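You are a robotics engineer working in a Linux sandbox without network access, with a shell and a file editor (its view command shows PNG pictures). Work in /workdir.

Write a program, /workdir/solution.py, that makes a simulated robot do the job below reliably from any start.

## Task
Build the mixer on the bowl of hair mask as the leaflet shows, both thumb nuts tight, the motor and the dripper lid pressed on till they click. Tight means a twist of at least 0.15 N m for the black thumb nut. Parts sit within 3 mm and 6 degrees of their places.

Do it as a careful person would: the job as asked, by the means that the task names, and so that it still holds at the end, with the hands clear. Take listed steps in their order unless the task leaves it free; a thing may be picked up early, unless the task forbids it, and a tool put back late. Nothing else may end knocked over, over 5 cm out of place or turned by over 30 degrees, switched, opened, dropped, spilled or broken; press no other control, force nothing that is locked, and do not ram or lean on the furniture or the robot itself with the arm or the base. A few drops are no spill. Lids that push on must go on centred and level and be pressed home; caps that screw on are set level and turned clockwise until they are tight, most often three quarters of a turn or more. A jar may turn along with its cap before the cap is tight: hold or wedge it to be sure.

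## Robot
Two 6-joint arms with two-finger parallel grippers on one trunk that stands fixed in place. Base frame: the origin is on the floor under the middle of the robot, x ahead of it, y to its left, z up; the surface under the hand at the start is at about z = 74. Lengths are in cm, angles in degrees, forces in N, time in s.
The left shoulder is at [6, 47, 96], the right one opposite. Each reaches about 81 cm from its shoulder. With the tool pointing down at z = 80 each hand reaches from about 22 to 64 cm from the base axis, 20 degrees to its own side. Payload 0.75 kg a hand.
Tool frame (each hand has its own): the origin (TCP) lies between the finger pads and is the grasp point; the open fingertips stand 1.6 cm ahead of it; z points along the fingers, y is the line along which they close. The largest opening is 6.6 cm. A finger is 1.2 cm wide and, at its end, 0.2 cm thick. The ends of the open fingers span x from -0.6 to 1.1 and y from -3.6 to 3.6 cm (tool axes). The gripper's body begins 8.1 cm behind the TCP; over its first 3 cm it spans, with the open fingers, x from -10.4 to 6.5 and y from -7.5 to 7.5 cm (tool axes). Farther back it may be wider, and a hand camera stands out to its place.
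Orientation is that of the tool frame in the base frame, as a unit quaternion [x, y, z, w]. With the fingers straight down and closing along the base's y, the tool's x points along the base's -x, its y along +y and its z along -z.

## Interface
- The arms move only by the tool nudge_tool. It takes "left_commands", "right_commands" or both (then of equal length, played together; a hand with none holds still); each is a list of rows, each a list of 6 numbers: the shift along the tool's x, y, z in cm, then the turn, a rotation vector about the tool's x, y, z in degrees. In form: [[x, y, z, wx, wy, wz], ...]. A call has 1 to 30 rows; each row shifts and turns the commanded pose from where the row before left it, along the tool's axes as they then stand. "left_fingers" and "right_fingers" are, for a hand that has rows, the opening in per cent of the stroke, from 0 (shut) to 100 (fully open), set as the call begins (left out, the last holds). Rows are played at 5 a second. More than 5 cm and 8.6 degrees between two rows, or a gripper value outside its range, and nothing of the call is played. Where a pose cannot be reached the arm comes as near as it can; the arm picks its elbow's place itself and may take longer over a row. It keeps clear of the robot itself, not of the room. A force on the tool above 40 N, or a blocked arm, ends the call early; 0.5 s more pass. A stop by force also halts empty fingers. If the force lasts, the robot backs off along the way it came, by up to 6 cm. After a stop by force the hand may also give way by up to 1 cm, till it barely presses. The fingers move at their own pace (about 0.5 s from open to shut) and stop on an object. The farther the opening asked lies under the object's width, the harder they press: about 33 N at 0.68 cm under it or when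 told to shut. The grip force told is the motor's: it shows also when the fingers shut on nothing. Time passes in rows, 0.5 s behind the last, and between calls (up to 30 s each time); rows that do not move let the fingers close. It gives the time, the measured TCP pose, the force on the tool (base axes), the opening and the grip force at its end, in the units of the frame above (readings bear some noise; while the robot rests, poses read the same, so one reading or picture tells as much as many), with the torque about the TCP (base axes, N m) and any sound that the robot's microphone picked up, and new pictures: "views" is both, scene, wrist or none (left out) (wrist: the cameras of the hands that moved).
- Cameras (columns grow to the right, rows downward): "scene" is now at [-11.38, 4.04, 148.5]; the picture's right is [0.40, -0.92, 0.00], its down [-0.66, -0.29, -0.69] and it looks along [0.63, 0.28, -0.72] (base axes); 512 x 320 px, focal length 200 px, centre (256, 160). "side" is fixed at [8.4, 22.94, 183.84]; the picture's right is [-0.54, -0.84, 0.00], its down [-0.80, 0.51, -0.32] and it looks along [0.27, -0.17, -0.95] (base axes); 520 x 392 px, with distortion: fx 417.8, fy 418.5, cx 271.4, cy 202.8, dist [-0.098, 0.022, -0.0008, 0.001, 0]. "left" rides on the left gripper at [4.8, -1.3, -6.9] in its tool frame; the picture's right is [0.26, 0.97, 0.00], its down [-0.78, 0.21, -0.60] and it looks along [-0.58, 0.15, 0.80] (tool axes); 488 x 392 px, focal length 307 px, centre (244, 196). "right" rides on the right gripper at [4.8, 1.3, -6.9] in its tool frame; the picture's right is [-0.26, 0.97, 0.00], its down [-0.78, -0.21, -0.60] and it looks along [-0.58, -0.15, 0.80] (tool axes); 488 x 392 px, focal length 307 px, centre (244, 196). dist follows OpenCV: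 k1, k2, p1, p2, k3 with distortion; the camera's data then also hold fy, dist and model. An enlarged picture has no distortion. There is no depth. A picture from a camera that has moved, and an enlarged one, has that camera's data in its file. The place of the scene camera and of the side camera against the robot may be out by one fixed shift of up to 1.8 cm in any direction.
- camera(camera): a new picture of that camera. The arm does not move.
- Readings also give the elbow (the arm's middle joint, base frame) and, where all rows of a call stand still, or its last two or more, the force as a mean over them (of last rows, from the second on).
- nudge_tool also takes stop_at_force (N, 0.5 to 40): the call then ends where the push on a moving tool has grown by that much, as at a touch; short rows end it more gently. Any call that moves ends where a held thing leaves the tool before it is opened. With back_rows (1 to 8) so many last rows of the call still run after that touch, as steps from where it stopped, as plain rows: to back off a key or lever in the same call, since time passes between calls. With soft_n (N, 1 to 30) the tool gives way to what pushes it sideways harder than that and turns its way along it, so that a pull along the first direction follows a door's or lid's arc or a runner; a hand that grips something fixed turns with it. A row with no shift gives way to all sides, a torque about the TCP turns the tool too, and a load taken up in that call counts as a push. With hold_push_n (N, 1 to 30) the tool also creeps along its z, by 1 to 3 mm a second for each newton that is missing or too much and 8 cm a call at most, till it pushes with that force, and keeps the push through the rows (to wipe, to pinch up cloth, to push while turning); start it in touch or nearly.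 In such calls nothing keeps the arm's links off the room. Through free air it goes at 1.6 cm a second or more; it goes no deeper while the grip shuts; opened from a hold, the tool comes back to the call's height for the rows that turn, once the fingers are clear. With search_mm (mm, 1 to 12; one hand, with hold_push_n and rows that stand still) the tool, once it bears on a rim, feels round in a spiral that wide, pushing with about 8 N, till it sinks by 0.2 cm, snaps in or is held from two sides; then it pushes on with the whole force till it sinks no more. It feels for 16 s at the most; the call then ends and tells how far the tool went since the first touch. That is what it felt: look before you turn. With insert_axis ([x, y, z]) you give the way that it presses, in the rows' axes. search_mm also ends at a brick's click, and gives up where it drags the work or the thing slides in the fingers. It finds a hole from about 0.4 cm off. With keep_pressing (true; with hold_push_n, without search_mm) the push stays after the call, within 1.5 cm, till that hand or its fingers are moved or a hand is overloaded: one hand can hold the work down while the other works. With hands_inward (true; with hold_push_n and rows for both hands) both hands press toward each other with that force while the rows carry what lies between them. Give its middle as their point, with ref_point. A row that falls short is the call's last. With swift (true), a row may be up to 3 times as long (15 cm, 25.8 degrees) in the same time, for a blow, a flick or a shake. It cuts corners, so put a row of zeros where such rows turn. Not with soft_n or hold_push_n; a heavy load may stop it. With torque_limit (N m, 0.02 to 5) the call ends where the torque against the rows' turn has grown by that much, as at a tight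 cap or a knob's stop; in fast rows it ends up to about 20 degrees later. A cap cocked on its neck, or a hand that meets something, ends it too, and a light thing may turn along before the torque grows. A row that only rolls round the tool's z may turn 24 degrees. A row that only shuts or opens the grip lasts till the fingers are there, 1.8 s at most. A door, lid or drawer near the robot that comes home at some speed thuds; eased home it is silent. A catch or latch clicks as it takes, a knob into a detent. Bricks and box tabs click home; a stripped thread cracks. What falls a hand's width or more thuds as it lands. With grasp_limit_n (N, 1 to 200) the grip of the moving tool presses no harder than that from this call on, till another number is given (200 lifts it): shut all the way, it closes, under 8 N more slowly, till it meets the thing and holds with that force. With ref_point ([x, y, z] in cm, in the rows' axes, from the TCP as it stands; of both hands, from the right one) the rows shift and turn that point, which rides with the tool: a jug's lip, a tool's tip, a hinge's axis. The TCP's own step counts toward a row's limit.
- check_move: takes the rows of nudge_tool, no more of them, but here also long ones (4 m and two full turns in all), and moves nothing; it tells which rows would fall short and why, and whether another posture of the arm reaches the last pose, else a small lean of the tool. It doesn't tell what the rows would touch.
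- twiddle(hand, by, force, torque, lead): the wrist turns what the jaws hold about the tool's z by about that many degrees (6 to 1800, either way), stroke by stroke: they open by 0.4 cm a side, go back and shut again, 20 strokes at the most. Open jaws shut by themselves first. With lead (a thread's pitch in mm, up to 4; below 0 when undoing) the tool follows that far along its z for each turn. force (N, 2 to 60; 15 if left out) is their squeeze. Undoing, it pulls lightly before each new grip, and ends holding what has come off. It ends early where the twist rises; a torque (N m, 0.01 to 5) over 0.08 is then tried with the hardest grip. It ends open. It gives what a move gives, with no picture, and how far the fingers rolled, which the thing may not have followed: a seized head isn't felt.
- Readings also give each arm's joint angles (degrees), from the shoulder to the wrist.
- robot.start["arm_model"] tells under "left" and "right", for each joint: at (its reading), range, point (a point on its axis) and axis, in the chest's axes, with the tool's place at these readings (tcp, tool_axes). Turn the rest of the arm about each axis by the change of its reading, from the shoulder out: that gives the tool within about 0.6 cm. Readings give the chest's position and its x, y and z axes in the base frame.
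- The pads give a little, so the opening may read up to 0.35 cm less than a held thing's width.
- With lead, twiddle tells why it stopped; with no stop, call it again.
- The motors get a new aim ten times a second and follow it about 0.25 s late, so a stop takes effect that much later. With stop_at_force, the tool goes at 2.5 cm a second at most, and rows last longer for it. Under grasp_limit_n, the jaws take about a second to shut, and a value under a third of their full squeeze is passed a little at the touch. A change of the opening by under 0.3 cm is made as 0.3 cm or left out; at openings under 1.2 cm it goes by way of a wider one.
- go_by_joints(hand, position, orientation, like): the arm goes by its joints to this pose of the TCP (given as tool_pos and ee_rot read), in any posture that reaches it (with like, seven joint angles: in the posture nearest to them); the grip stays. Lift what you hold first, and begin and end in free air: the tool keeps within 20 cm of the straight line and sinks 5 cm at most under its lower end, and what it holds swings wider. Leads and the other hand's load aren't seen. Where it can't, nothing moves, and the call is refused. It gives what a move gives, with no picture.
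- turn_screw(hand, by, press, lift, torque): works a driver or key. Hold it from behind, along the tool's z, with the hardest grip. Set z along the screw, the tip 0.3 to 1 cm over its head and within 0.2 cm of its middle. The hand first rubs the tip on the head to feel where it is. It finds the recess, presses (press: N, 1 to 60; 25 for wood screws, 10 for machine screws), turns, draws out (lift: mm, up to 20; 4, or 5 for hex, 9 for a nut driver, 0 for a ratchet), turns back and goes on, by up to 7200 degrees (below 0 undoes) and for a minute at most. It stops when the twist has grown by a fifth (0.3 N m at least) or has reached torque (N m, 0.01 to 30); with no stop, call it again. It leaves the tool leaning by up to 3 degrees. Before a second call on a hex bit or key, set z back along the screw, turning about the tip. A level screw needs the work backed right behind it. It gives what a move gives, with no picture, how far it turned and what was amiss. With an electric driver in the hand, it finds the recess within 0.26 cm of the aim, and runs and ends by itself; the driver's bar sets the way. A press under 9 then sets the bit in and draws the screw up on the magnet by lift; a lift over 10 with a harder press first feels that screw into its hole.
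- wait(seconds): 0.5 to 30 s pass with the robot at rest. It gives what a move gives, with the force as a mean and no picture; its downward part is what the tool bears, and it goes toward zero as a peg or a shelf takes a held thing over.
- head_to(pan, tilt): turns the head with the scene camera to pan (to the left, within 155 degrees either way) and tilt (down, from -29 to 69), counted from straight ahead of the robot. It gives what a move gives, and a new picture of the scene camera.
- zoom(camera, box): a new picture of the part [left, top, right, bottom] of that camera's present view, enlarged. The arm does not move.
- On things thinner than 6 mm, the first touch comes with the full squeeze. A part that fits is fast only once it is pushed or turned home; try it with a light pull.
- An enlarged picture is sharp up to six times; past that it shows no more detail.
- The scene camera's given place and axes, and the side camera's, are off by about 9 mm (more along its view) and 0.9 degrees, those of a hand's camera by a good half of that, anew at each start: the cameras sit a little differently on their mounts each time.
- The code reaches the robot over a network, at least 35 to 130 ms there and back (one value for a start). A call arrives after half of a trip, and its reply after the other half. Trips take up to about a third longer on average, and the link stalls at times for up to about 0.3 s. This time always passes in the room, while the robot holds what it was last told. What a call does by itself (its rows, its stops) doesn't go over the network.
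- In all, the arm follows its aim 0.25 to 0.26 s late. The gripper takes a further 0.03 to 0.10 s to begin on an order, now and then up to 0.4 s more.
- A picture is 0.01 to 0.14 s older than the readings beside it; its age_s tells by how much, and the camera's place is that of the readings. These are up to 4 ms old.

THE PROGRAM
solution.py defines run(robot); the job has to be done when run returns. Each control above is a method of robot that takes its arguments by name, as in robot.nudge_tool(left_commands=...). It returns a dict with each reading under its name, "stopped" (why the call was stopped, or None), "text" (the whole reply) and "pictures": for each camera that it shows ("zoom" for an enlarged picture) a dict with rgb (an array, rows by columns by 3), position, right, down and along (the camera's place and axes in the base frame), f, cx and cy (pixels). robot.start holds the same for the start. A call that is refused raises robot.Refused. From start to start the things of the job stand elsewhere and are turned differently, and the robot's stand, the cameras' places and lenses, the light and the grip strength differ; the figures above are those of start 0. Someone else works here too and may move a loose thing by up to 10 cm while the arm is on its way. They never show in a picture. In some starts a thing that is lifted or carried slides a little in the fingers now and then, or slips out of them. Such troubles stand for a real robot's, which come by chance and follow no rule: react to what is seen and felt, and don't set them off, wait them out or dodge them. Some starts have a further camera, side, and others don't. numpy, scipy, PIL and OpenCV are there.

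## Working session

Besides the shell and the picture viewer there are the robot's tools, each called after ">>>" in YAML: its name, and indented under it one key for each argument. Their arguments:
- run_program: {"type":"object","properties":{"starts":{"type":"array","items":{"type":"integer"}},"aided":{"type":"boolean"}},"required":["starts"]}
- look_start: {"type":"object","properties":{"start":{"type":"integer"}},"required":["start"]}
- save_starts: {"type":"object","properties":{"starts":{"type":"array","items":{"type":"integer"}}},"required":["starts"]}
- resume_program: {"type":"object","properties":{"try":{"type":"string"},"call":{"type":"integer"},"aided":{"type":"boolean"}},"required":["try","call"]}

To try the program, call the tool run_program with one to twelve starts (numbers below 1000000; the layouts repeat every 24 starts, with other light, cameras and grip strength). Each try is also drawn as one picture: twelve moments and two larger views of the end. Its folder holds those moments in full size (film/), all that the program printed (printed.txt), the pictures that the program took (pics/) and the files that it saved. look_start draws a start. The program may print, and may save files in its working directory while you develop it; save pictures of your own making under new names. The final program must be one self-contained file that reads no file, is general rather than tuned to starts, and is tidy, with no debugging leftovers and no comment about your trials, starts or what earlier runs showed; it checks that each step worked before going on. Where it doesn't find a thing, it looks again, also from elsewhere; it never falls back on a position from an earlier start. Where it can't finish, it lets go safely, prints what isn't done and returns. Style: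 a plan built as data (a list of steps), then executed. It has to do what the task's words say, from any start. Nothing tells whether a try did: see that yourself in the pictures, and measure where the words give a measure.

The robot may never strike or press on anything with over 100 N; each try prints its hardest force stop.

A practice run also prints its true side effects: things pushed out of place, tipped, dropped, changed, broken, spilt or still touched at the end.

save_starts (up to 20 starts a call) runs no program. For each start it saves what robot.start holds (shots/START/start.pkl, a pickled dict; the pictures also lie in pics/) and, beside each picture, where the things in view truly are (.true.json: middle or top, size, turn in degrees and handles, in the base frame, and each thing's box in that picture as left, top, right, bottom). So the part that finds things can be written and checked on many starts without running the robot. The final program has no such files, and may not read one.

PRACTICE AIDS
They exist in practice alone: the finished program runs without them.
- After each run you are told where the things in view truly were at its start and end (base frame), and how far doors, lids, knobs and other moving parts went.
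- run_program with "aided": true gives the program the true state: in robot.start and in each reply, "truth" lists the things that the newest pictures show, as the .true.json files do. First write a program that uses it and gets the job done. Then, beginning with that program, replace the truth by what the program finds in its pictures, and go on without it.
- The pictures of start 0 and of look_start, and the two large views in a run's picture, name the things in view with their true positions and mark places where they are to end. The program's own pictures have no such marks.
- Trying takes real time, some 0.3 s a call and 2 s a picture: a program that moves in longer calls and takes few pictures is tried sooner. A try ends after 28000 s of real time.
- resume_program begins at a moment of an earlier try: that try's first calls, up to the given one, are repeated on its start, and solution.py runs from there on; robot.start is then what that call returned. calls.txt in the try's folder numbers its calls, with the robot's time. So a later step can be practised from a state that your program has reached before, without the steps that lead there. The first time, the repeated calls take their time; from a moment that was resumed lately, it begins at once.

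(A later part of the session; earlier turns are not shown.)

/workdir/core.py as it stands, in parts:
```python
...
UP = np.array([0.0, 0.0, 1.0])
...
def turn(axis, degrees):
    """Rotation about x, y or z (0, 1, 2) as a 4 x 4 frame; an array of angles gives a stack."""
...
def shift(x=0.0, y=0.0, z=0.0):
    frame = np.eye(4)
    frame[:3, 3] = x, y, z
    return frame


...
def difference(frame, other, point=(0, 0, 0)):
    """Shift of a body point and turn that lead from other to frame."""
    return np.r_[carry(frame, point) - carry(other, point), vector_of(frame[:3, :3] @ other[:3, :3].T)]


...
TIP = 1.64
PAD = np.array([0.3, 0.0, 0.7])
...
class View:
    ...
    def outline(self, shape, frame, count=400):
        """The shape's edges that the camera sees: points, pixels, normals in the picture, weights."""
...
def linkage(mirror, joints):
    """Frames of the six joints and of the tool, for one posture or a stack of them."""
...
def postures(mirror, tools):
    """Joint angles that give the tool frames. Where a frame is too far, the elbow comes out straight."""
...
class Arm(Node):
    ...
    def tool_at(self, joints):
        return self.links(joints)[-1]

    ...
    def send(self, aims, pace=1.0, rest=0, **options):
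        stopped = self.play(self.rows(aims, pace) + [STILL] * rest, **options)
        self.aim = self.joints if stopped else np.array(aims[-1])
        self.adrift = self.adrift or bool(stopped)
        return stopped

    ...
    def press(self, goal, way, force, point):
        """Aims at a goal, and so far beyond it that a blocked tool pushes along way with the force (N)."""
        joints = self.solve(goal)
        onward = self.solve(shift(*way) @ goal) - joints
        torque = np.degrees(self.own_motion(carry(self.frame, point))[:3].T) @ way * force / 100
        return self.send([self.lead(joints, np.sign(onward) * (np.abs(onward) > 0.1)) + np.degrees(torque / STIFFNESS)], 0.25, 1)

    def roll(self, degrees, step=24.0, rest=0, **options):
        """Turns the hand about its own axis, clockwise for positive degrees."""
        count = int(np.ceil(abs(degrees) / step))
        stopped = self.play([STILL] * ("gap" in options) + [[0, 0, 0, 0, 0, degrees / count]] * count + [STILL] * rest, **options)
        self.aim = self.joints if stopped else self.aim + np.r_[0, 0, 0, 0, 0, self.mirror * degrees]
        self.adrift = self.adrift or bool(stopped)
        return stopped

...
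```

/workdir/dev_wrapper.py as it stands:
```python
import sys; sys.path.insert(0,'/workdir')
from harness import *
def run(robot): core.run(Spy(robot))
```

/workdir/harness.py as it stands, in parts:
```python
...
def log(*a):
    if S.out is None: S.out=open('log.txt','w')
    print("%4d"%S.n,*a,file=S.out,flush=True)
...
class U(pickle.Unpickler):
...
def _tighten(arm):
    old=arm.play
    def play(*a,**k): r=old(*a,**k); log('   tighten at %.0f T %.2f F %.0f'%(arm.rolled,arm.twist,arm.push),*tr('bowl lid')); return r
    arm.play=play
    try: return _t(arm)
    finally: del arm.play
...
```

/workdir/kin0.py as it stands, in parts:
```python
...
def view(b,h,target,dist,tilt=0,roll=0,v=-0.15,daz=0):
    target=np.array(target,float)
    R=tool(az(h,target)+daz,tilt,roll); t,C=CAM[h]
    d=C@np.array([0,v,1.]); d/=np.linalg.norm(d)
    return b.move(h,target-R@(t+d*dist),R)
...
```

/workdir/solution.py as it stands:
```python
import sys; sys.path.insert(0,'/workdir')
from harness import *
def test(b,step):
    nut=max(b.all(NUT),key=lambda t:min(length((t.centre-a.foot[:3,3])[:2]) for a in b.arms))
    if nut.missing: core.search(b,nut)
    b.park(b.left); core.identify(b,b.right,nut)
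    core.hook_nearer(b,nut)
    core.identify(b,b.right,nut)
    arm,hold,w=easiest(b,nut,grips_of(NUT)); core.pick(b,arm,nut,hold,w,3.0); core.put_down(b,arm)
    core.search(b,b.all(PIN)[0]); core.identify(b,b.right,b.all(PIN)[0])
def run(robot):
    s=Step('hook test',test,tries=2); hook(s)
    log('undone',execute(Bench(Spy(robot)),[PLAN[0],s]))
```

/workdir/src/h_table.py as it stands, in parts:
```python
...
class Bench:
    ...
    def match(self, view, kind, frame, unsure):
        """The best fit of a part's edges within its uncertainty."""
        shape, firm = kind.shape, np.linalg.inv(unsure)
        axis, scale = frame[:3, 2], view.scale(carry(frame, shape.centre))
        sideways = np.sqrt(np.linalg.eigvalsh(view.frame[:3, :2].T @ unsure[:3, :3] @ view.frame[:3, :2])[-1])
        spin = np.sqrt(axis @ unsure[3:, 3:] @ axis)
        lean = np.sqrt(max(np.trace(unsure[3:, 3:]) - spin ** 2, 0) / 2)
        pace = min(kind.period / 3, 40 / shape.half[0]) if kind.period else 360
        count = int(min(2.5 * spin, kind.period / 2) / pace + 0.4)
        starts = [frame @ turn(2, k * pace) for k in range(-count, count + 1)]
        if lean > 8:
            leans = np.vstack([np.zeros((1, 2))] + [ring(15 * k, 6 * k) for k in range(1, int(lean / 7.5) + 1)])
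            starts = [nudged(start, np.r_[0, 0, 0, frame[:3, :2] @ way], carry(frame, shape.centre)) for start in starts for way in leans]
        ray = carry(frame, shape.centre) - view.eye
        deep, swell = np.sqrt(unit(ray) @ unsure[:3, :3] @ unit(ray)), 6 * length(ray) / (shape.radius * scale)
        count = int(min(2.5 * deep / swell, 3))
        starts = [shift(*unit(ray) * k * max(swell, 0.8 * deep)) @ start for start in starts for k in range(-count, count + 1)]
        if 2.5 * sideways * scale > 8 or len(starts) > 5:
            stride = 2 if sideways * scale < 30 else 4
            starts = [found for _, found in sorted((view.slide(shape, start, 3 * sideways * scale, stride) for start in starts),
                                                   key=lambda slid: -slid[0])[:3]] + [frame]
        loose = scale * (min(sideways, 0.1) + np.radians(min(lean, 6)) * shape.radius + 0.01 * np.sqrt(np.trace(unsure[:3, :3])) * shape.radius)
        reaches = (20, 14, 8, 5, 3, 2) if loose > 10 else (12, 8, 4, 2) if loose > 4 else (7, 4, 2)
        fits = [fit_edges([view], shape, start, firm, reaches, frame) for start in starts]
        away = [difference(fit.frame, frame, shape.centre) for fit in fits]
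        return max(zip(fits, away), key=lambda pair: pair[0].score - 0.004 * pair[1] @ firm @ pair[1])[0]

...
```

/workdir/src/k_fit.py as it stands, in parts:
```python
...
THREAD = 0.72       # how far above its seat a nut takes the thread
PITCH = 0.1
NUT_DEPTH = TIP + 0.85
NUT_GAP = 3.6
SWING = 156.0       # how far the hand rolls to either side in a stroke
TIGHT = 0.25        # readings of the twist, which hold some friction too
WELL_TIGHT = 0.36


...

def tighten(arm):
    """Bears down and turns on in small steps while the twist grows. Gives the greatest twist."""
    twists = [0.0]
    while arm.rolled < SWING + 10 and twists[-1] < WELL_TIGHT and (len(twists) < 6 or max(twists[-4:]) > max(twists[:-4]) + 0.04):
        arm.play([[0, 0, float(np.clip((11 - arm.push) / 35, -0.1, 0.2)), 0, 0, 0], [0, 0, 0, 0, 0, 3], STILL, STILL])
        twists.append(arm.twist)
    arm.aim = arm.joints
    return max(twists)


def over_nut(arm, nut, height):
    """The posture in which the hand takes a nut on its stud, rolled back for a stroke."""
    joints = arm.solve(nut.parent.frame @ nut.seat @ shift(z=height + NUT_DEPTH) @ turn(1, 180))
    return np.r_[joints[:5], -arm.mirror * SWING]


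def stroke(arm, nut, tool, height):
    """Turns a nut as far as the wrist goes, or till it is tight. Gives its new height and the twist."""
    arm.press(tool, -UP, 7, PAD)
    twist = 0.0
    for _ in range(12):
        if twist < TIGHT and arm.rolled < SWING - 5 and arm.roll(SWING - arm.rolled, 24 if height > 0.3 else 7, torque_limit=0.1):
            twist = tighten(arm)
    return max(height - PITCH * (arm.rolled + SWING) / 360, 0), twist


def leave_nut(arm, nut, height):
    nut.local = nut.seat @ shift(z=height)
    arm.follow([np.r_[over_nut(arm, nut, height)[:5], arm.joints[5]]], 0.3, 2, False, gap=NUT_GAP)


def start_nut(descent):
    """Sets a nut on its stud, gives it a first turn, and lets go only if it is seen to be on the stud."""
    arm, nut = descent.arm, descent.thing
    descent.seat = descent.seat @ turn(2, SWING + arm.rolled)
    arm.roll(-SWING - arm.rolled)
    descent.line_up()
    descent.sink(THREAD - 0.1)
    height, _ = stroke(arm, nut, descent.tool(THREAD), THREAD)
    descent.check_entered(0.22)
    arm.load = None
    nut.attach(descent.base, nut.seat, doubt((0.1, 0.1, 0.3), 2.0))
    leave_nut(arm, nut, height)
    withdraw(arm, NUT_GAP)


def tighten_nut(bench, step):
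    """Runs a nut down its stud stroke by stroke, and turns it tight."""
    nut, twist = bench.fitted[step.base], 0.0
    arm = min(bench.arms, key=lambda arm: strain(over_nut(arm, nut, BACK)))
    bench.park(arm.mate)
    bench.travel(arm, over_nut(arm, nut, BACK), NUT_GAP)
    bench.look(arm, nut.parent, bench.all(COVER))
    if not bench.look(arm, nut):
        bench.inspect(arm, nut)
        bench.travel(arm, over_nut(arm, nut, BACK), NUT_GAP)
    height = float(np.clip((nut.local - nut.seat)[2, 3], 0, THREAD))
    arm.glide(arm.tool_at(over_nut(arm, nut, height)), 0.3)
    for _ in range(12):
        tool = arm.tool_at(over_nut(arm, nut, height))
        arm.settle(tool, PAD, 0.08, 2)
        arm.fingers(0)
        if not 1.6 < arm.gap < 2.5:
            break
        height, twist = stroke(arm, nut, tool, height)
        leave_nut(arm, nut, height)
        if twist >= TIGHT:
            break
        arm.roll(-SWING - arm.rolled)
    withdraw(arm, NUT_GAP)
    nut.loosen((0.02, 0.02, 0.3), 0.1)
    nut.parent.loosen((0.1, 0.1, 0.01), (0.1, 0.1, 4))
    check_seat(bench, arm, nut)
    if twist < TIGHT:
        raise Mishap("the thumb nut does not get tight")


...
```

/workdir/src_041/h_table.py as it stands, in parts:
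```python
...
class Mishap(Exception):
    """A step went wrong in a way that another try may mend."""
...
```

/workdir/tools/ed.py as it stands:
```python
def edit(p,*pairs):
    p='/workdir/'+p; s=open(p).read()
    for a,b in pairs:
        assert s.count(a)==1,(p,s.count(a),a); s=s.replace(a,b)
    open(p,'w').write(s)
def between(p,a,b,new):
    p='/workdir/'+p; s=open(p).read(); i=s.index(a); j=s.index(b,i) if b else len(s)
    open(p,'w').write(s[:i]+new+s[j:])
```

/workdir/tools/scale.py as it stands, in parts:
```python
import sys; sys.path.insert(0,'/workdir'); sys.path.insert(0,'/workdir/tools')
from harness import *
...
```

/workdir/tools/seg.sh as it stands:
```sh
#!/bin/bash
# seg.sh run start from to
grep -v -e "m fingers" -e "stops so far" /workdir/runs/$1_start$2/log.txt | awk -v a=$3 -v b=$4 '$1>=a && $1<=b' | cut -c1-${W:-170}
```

```bash
cd /workdir && W=150 tools/seg.sh 042 42 680 745 | grep -v -e " m " -e settle | head -60
```

```text
 680   roll 312 at 155 T 0.04 F 7 ('l lid', [49.9, 20.4, 84.7], 51.0, 0) ('b nut', [53.1, 25.0, 87.6], 62.0, 0) ('b nut', [46.2, 16.4, 87.9], -4.0, 0)
 685   fingers left 0 -> 2.05 32.7
 686   press 7 F [1.7, -2.4, 13.4] at [ 0.13 -0.1   0.21 -0.38 -0.54 -0.13]
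 688   roll 312 at 155 T 0.00 F 9 ('l lid', [49.9, 20.4, 84.7], 51.0, 0) ('b nut', [53.1, 24.9, 87.6], 61.0, 0) ('b nut', [46.1, 16.4, 87.8], 44.0, 0)
 693   fingers left 0 -> 2.03 33.3
 694   press 7 F [5.3, -3.6, 9.6] at [ 0.03 -0.03 -0.12  0.01 -0.11 -0.05]
 696   roll 312 at 155 T -0.07 F 7 ('l lid', [50.0, 20.5, 84.7], 49.0, 0) ('b nut', [53.2, 24.9, 87.6], 60.0, 0) ('b nut', [46.1, 16.5, 87.7], 92.0, 0
 700   fingers left 0 -> 2.05 32.7
 701   press 7 F [1.9, -1.8, 9.5] at [-0.08 -0.01 -0.04 -0.16 -0.16  0.5 ]
 703   roll 313 at 155 T 0.24 F 8 ('l lid', [50.1, 20.3, 84.7], 47.0, 0) ('b nut', [53.5, 24.6, 87.6], 58.0, 0) ('b nut', [46.1, 16.5, 87.6], 150.0, 0
 707   fingers left 0 -> 2.03 33.2
 708   press 7 F [-5.7, 3.9, 9.1] at [-0.03 -0.04  0.13 -0.09 -0.06  0.27]
 709    ! nudge_tool stopped in row 8 (left hand): the torque grew by the amount asked; the commanded pose is now the measured one []
 709   roll 312 at -116 T -0.32 F 2 ('l lid', [50.0, 20.4, 84.7], 49.0, 0) ('b nut', [53.3, 24.9, 87.6], 60.0, 0) ('b nut', [46.1, 16.5, 87.6], 140.0,
 710    tighten at -115 T 0.06 F 4 ('l lid', [50.1, 20.3, 84.7], 49.0, 0)
 711    tighten at -112 T 0.03 F 7 ('l lid', [50.1, 20.3, 84.7], 48.0, 0)
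 712    tighten at -110 T 0.13 F 6 ('l lid', [50.1, 20.3, 84.7], 49.0, 0)
 713    tighten at -107 T 0.08 F 10 ('l lid', [50.2, 20.3, 84.7], 49.0, 0)
 714    tighten at -104 T 0.20 F 9 ('l lid', [50.2, 20.3, 84.7], 49.0, 0)
 715    tighten at -101 T 0.22 F 4 ('l lid', [50.2, 20.3, 84.7], 49.0, 0)
 716    ! nudge_tool stopped in row 4 (left hand): the held thing left the tool; the commanded pose is now the measured one []
 716    tighten at -97 T -0.02 F 3 ('l lid', [50.2, 20.2, 84.7], 52.0, 0)
 717    tighten at -94 T 0.02 F 4 ('l lid', [50.2, 20.2, 84.7], 52.0, 0)
 718    tighten at -91 T 0.01 F 5 ('l lid', [50.2, 20.2, 84.7], 53.0, 0)
 720   roll 247 at 156 T 0.07 F 2 ('l lid', [50.1, 20.0, 84.7], 68.0, 0) ('b nut', [51.8, 25.3, 87.6], 79.0, 0) ('b nut', [47.7, 15.1, 87.6], 159.0, 0
 722   moved mixer bowl [50.0, 20.2, 78.4] 59.0 -> [48.4, 20.9, 78.4] 43.0
 725   fingers left 0 -> 0.0 25.6
 726   fingers left 3.6 -> 3.6 0.1
 730  travel left [ 35.  18.  86.   7.  61. 126.] short -0.5
 732  travel left [ 21.  20.  88.  36.  63. 130.] short -0.5
 734 SEAT thumb nut [0.1  0.22 1.06]
 734 MISHAP thumb nut 2 tight: the thumb nut does not get tight
 734 STEP thumb nut 2 tight
 734  travel left [ 36.  28.  75.   4.  77. 156.] short -0.5
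 741   fingers left 0 -> 2.03 33.0
 742   press 7 F [8.6, -5.8, 16.4] at [-0.    0.07 -0.05 -0.1  -0.01  0.36]
 743    ! nudge_tool stopped in row 3 (left hand): the torque grew by the amount asked; the commanded pose is now the measured one []
 743   roll 312 at -153 T -0.11 F 3 ('l lid', [48.4, 20.9, 84.7], 47.0, 0) ('b nut', [51.8, 25.2, 87.6], 58.0, 0) ('b nut', [44.3, 17.1, 87.6], 133.0,
 744    tighten at -152 T 0.08 F 7 ('l lid', [48.5, 20.7, 84.7], 46.0, 0)
 745    tighten at -150 T 0.32 F 8 ('l lid', [48.5, 20.7, 84.7], 45.0, 0)
```

```bash
cd /workdir && for d in runs/042_start*; do echo "== ${d##*_}"; awk '/STEP thumb nut/{printf "\n [%s]", substr($0,index($0,"nut")+4)} /roll [0-9]+ at/{ if ($5+0<150) printf " R@%s", $5; else printf " ."} /tighten at/{printf " %s",substr($6,1)} /held thing left/{printf " LEFT"} /MISHAP thumb/{printf " MISHAP"}' $d/log.txt | grep tight | cut -c1-260; done
```

```text
== start40
 [1 tight] . . . . . R@148 0.23 0.29 0.06 0.18 0.28 0.25
== start41
 [1 tight] . . . . . . R@-141 0.15 0.32 0.27 0.32 0.34 0.28
 [2 tight] . . . . . . 0.08 0.24 0.16 0.25 0.27 0.31
 [1 still tight] R@-132 0.12 0.27 0.34 0.27 0.28 0.35 0.35
== start42
 [1 tight] . . . . . . 0.05 0.17 0.17 0.21 0.24 0.28 0.31
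 [2 tight] . . . . . . R@-116 0.06 0.03 0.13 0.08 0.20 0.22 LEFT -0.02 0.02 0.01 . MISHAP
 [2 tight] R@-153 0.08 0.32 0.32 0.29 0.36
 [1 still tight] R@-152 0.11 0.16 0.25 0.26 0.34 0.38
== start43
 [1 tight] . . . . . R@149 0.13 0.16 0.15 0.17 0.14 R@-153 0.16 0.17 0.26 0.20 0.18 0.14 0.10
 [2 tight] . . . . . R@131 0.15 0.13 0.11 0.17 0.20 0.18 0.25 0.22 0.24 0.34 0.29 0.27 0.33
 [1 still tight] R@-154 0.14 0.23 0.31 0.35 0.38
== start49
 [1 tight] . . . . . . 0.08 0.30 0.43
 [2 tight] . . . . . . 0.21 0.34 0.35 0.34 0.39
 [1 still tight] R@-139 0.14 0.23 0.21 0.31 0.29 0.40
== start51
 [1 tight] . . . . . . R@-147 0.18 0.25 0.35 0.19 0.26 0.06 0.01
 [2 tight] . . . . . . R@-146 0.14 0.21 0.22 0.10 0.17 0.22 LEFT R@-35 0.04 0.09 0.06 0.06 0.09 0.05 . MISHAP
 [2 tight] MISHAP
 [2 tight] R@-154 0.11 0.20 0.25 0.29 0.09 0.17 0.22
 [1 still tight] R@-153 0.16 0.11 0.11 0.33 0.27 0.37
== start53
 [1 tight] . . . . . . 0.17 0.19 0.22 0.25 0.23 0.33 0.33
 [2 tight] . . . . . . 0.30 0.28 0.38
 [1 still tight] R@-154 0.08 0.17 0.34 0.36
== start54
 [1 tight] . . . . . R@142 0.12 0.16 0.24 0.26 0.26 0.34 0.37
 [2 tight] . . . . . R@131 0.10 0.14 0.17 0.27 0.23 0.27 0.25 0.40
 [1 still tight] R@-153 0.10 0.26 0.17 0.15 0.26 0.39 LEFT
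== start56
 [1 tight] . . . . . . 0.22 0.24 0.32 0.30 0.31 0.30
== start57
 [1 tight] . . . . . R@148 0.11 0.22 0.25 0.32 0.36
 [2 tight] . . . . . R@146 0.13 0.25 0.27 0.31 0.32 0.35 0.36
 [1 still tight] R@-154 0.14 0.13 0.05 0.20 0.15 0.23 0.34 0.22 0.16 0.25 0.25
== start58
 [1 tight] . . . . . R@146 0.16 0.08 0.25 0.28 0.30 0.27 0.30 0.34
 [2 tight] . . . . . R@142 0.16 0.20 0.25 0.31 0.30 0.27 0.26 0.22
 [1 still tight] R@-154 0.20 0.36
== start61
 [1 tight] . . . . . R@147 0.21 0.38
 [2 tight] . . . . . R@138 0.21 0.14 0.29 0.36
 [1 still tight] R@-134 0.14 0.27 0.40
```

```bash
cd /workdir && cat runs/042_start51/printed.txt | tail -20; ls runs/042_start51; grep -i -e "nut" runs/042_start51/*.txt -l; tail -5 runs/042_start51/calls.txt
```

```text
beater 2: the fingers did not get the beater
beater 2: no free way for the left arm
thumb nut 1: the thumb nut is not where it was thought to be
thumb nut 2 tight: the left hand is held up
thumb nut 2 tight: the thumb nut is not where it was thought to be
drip pin: the right hand is held up
drip pin: the right hand is held up
The mixer is built.
calls.txt
ck
film
film.png
log.txt
m
pics
printed.txt
solution.py
runs/042_start51/log.txt
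runs/042_start51/printed.txt
1206 2400.6 s nudge_tool
1207 2400.7 s zoom
1208 2400.8 s zoom
1209 2405.1 s nudge_tool
1210 2410.4 s nudge_tool
```

```bash
cd /workdir && W=190 tools/seg.sh 042 41 140 255 | grep -v -e settle | awk 'NR<22 || NR>44' | head -50
```

```text
 140   fingers left 0 -> 0.72 33.2
 142   m l lid score 0.54 seen 245 step [ 0.03 -0.07  0.03 -0.21 -0.43 -0.13] chi 0 true [0.04 0.73 0.03] tilt 0.3/0
 142  travel left [37. 25. 82.  6. 73. 78.] short -0.0
 143 FIT left lid pitch 0
 146   m l lid score 0.51 seen 255 step [-0.01  0.01 -0.41 -0.41  0.21  0.17] chi 28 true [0.21 0.7  0.27] tilt 0.5/0
 152   sink to 3.61 at 3.69 aside [0. 0.] off [ 0.05 -0.13  0.   -0.5  -0.3  -0.12] F [0.5, -0.4, 2.0] gap 0.72
 153   sink to 3.16 at 3.09 aside [0. 0.] off [ 0.06  0.04  0.   -0.17 -0.3   0.37] F [-4.2, 2.2, 0.8] gap 0.72
 154   sink to 2.64 at 2.70 aside [0. 0.] off [ 0.01 -0.15  0.   -0.4  -0.35 -0.05] F [-0.1, -0.3, 3.8] gap 0.72
 155   sink to 2.19 at 2.21 aside [0. 0.] off [ 0.07 -0.04  0.   -0.41 -0.32 -0.12] F [0.0, -1.1, 3.2] gap 0.72
 156   sink to 1.74 at 1.90 aside [0. 0.] off [ 0.09 -0.03  0.   -0.35 -0.16 -0.26] F [-3.4, 2.9, 1.4] gap 0.72
 157   sink to 1.29 at 1.32 aside [0. 0.] off [ 0.05 -0.11  0.   -0.1  -0.3  -0.23] F [-2.0, 1.3, 1.8] gap 0.72
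 158   sink to 0.84 at 0.91 aside [0. 0.] off [ 0.03 -0.18  0.   -0.37 -0.25 -0.03] F [-1.5, 0.9, 3.3] gap 0.72
 159   sink to 0.39 at 0.75 aside [0. 0.] off [ 0.1  -0.21  0.   -0.35 -0.36 -0.05] F [3.1, -3.2, 11.1] gap 0.72
 163   sink to 0.30 at 0.72 aside [0.08 0.08] off [ 0.14 -0.24  0.   -0.52 -0.52 -0.07] F [1.4, -2.0, 11.5] gap 0.72
 167   sink to 0.27 at 0.71 aside [-0.08  0.08] off [ 0.12 -0.15  0.   -0.48 -0.26 -0.18] F [3.4, -1.9, 10.8] gap 0.72
 171   sink to 0.26 at 0.72 aside [-0.08 -0.08] off [ 0.31 -0.15  0.   -0.27 -0.57 -0.16] F [2.0, -2.6, 10.4] gap 0.72
 175   sink to 0.27 at 0.71 aside [ 0.08 -0.08] off [ 0.09 -0.16  0.   -0.41 -0.14  0.07] F [2.3, -1.5, 11.6] gap 0.72
 179   sink to 0.26 at 0.71 aside [0.22 0.  ] off [ 0.08 -0.12  0.   -0.47 -0.26 -0.05] F [-3.2, 3.0, 7.9] gap 0.72
 183   sink to 0.26 at 0.70 aside [0.16 0.16] off [ 0.11 -0.17  0.   -0.34 -0.34  0.31] F [3.6, -2.4, 11.9] gap 0.68
 187   sink to 0.25 at 0.70 aside [0.   0.22] off [-0.01 -0.11 -0.   -0.38 -0.22  0.02] F [-8.7, 6.4, 6.3] gap 0.72
 191   sink to 0.25 at 0.72 aside [-0.16  0.16] off [ 0.1  -0.1  -0.   -0.24 -0.3  -0.08] F [1.8, -0.8, 9.3] gap 0.72
```

```bash
cd /workdir && for d in runs/04[12]_start*; do echo -n "${d##*/}: "; awk '/ FIT /{if(name!="" && n>0) printf "%s=%d; ", name, n; name=$4" "$5; n=0; last="[0. 0.]"} / sink to /{a=$0; sub(/.*aside /,"",a); sub(/ off.*/,"",a); if(a!=last){n++; last=a}} END{if(n>0) printf "%s=%d", name,n; print ""}' $d/log.txt; done
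```

```text
041_start25: 
041_start27: bush 1=20; bush 1=8; bush 2=20; bush 2=20; bush 2=20; bush 2=20; bush 2=20; bush 2=20; bush 2=20
041_start29: drip pin=20; drip pin=20; 
041_start30: 
041_start32: bush 1=8; blue gear=2; 
041_start33: 
041_start34: bush 1=2; blue gear=3; dripper pitch=1; drip pin=20; drip pin=20; drip pin=20
041_start35: orange gear=2; 
041_start36: bush 1=2; 
041_start37: beater 1=1; bush 1=1; cover pitch=2; 
041_start38: bush 1=1; bush 2=7; orange gear=7; drip pin=20; drip pin=20; 
041_start39: bush 1=1; motor pitch=1; 
042_start40: bush 1=2; orange gear=1; blue gear=1; 
042_start41: lid pitch=20; bush 2=1; blue gear=2; cover pitch=2; 
042_start42: drip pin=11; 
042_start43: 
042_start49: bush 1=2; bush 2=2; blue gear=12; dripper pitch=1; dripper lid=1; 
042_start51: bush 1=4; bush 2=2; blue gear=2; drip pin=1
042_start53: bush 1=1; blue gear=1; drip pin=3
042_start54: beater 1=20; bush 2=1; orange gear=5; 
042_start56: lid pitch=1; bush 2=8; 
042_start57: blue gear=9; cover pitch=2; 
042_start58: bush 1=1; 
042_start61: 
```

```bash
cd /workdir && cat > /tmp/e1.py <<'EOF'
import sys; sys.path.insert(0,'/workdir/tools')
from ed import *
edit('src/k_fit.py',
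("""NUT_DEPTH = TIP + 0.85
NUT_GAP = 3.6
""","""NUT_DEPTH = TIP + 0.6
NUT_GAP = 3.4
"""),
("""TIGHT = 0.25        # readings of the twist, which hold some friction too
WELL_TIGHT = 0.36
""","""SNUG = 0.12         # readings of the twist (N m), which hold some friction too
TIGHT = 0.25
WELL_TIGHT = 0.33
"""))
between('src/k_fit.py','def tighten(arm):','def over_nut(','''def holds_nut(arm):
    return 1.6 < arm.gap < 2.5


def tighten(arm):
    """Bears down and turns on in small steps while the twist grows. Gives the greatest mean of two readings in a row."""
    last, twists = 0.0, [0.0]
    while arm.rolled < SWING + 8 and twists[-1] < WELL_TIGHT and (len(twists) < 7 or max(twists[-4:]) > max(twists[:-4]) + 0.03):
        onward = linkage(arm.mirror, arm.aim)[-1] @ shift(z=np.clip((11 - arm.push) / 35, -0.1, 0.2)) @ turn(2, 3)
        if arm.send([postures(arm.mirror, onward)], rest=4) or not holds_nut(arm):
            break
        twists.append((last + arm.twist) / 2)
        last = arm.twist
    return max(twists)


''')
between('src/k_fit.py','def stroke(arm, nut','def leave_nut(','''def stroke(arm, tool, height, snug=False):
    """Turns a nut as far as the wrist goes, or till it resists. Gives its new height and the twist."""
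    arm.press(tool, -UP, 7, PAD)
    twist = tighten(arm) if snug else 0.0
    for _ in range(12):
        if twist < SNUG and holds_nut(arm) and arm.rolled < SWING - 5:
            stopped = arm.roll(SWING - arm.rolled, 24 if height > 0.3 else 7, torque_limit=0.1)
            twist = tighten(arm) if holds_nut(arm) and (stopped or arm.twist > SNUG) else 0.0
    return max(height - PITCH * (arm.rolled + SWING) / 360, 0), twist


''')
edit('src/k_fit.py',
("height, _ = stroke(arm, nut, descent.tool(THREAD), THREAD)","height, _ = stroke(arm, descent.tool(THREAD), THREAD)"),
("""    nut, twist = bench.fitted[step.base], 0.0
""","""    nut, twist, enough = bench.fitted[step.base], 0.0, TIGHT
"""),
("""    for _ in range(12):
        tool = arm.tool_at(over_nut(arm, nut, height))""","""    for _ in range(14):
        tool = arm.tool_at(over_nut(arm, nut, height))"""),
("""        if not 1.6 < arm.gap < 2.5:
            break
        height, twist = stroke(arm, nut, tool, height)
        leave_nut(arm, nut, height)
        if twist >= TIGHT:
            break
""","""        if not holds_nut(arm):
            break
        height, twist = stroke(arm, tool, height, twist >= SNUG or height < 0.1)
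        leave_nut(arm, nut, height)
        if twist >= enough:
            break
        enough = max(enough - 0.015 * (twist >= SNUG), 0.2)
"""),
("    if twist < TIGHT:\n        raise Mishap(\"the thumb","    if twist < enough:\n        raise Mishap(\"the thumb"))
edit('src/h_table.py',
("""        away = [difference(fit.frame, frame, shape.centre) for fit in fits]
""","""        expected = view.outline(shape, frame)[3].sum()
        for fit in fits:
            fit.score *= min(fit.seen / (0.7 * expected + 1), 1)
        away = [difference(fit.frame, frame, shape.centre) for fit in fits]
"""))
s=open('/workdir/harness.py').read()
s=s.replace("old=arm.play\n    def play(*a,**k): r=old(*a,**k); log('   tighten at","old=arm.play\n    def play(*a,**k): r=old(*a,**k); log('   tighten at")
open('/workdir/harness.py','w').write(s)
EOF
python3 /tmp/e1.py && python3 tools/build.py && grep -n "def tighten_nut" -A36 src/k_fit.py; cat tools/build.py
```

```text
216:def tighten_nut(bench, step):
217-    """Runs a nut down its stud stroke by stroke, and turns it tight."""
218-    nut, twist, enough = bench.fitted[step.base], 0.0, TIGHT
219-    arm = min(bench.arms, key=lambda arm: strain(over_nut(arm, nut, BACK)))
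220-    bench.park(arm.mate)
221-    bench.travel(arm, over_nut(arm, nut, BACK), NUT_GAP)
222-    bench.look(arm, nut.parent, bench.all(COVER))
223-    if not bench.look(arm, nut):
224-        bench.inspect(arm, nut)
225-        bench.travel(arm, over_nut(arm, nut, BACK), NUT_GAP)
226-    height = float(np.clip((nut.local - nut.seat)[2, 3], 0, THREAD))
227-    arm.glide(arm.tool_at(over_nut(arm, nut, height)), 0.3)
228-    for _ in range(14):
229-        tool = arm.tool_at(over_nut(arm, nut, height))
230-        arm.settle(tool, PAD, 0.08, 2)
231-        arm.fingers(0)
232-        if not holds_nut(arm):
233-            break
234-        height, twist = stroke(arm, tool, height, twist >= SNUG or height < 0.1)
235-        leave_nut(arm, nut, height)
236-        if twist >= enough:
237-            break
238-        enough = max(enough - 0.015 * (twist >= SNUG), 0.2)
239-        arm.roll(-SWING - arm.rolled)
240-    withdraw(arm, NUT_GAP)
241-    nut.loosen((0.02, 0.02, 0.3), 0.1)
242-    nut.parent.loosen((0.1, 0.1, 0.01), (0.1, 0.1, 4))
243-    check_seat(bench, arm, nut)
244-    if twist < enough:
245-        raise Mishap("the thumb nut does not get tight")
246-
247-
248-def lid_askew(bench):
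249-    """How far the lid is turned on the bowl. The bowl's own turn shows in the beaters' hubs, through the glass."""
250-    bowl, lid, arm = bench.bowl, bench.fitted["lid"], bench.left
251-    bench.inspect(arm, bench.fitted["cover"])
252-    slip = np.zeros(Belief.SIZE)
import glob,sys
def source(upto='z'):
    return ''.join(open(f).read() for f in sorted(glob.glob('/workdir/src/*.py')) if f.split('/')[-1][0]<=upto).rstrip()+'\n'
if __name__=='__main__':
    open('/workdir/core.py','w').write(source())
```

```bash
cd /workdir && cp dev_wrapper.py solution.py && rm -rf src_046 && cp -r src src_046 && python3 -c "import harness"
```

```text
(no output)
```

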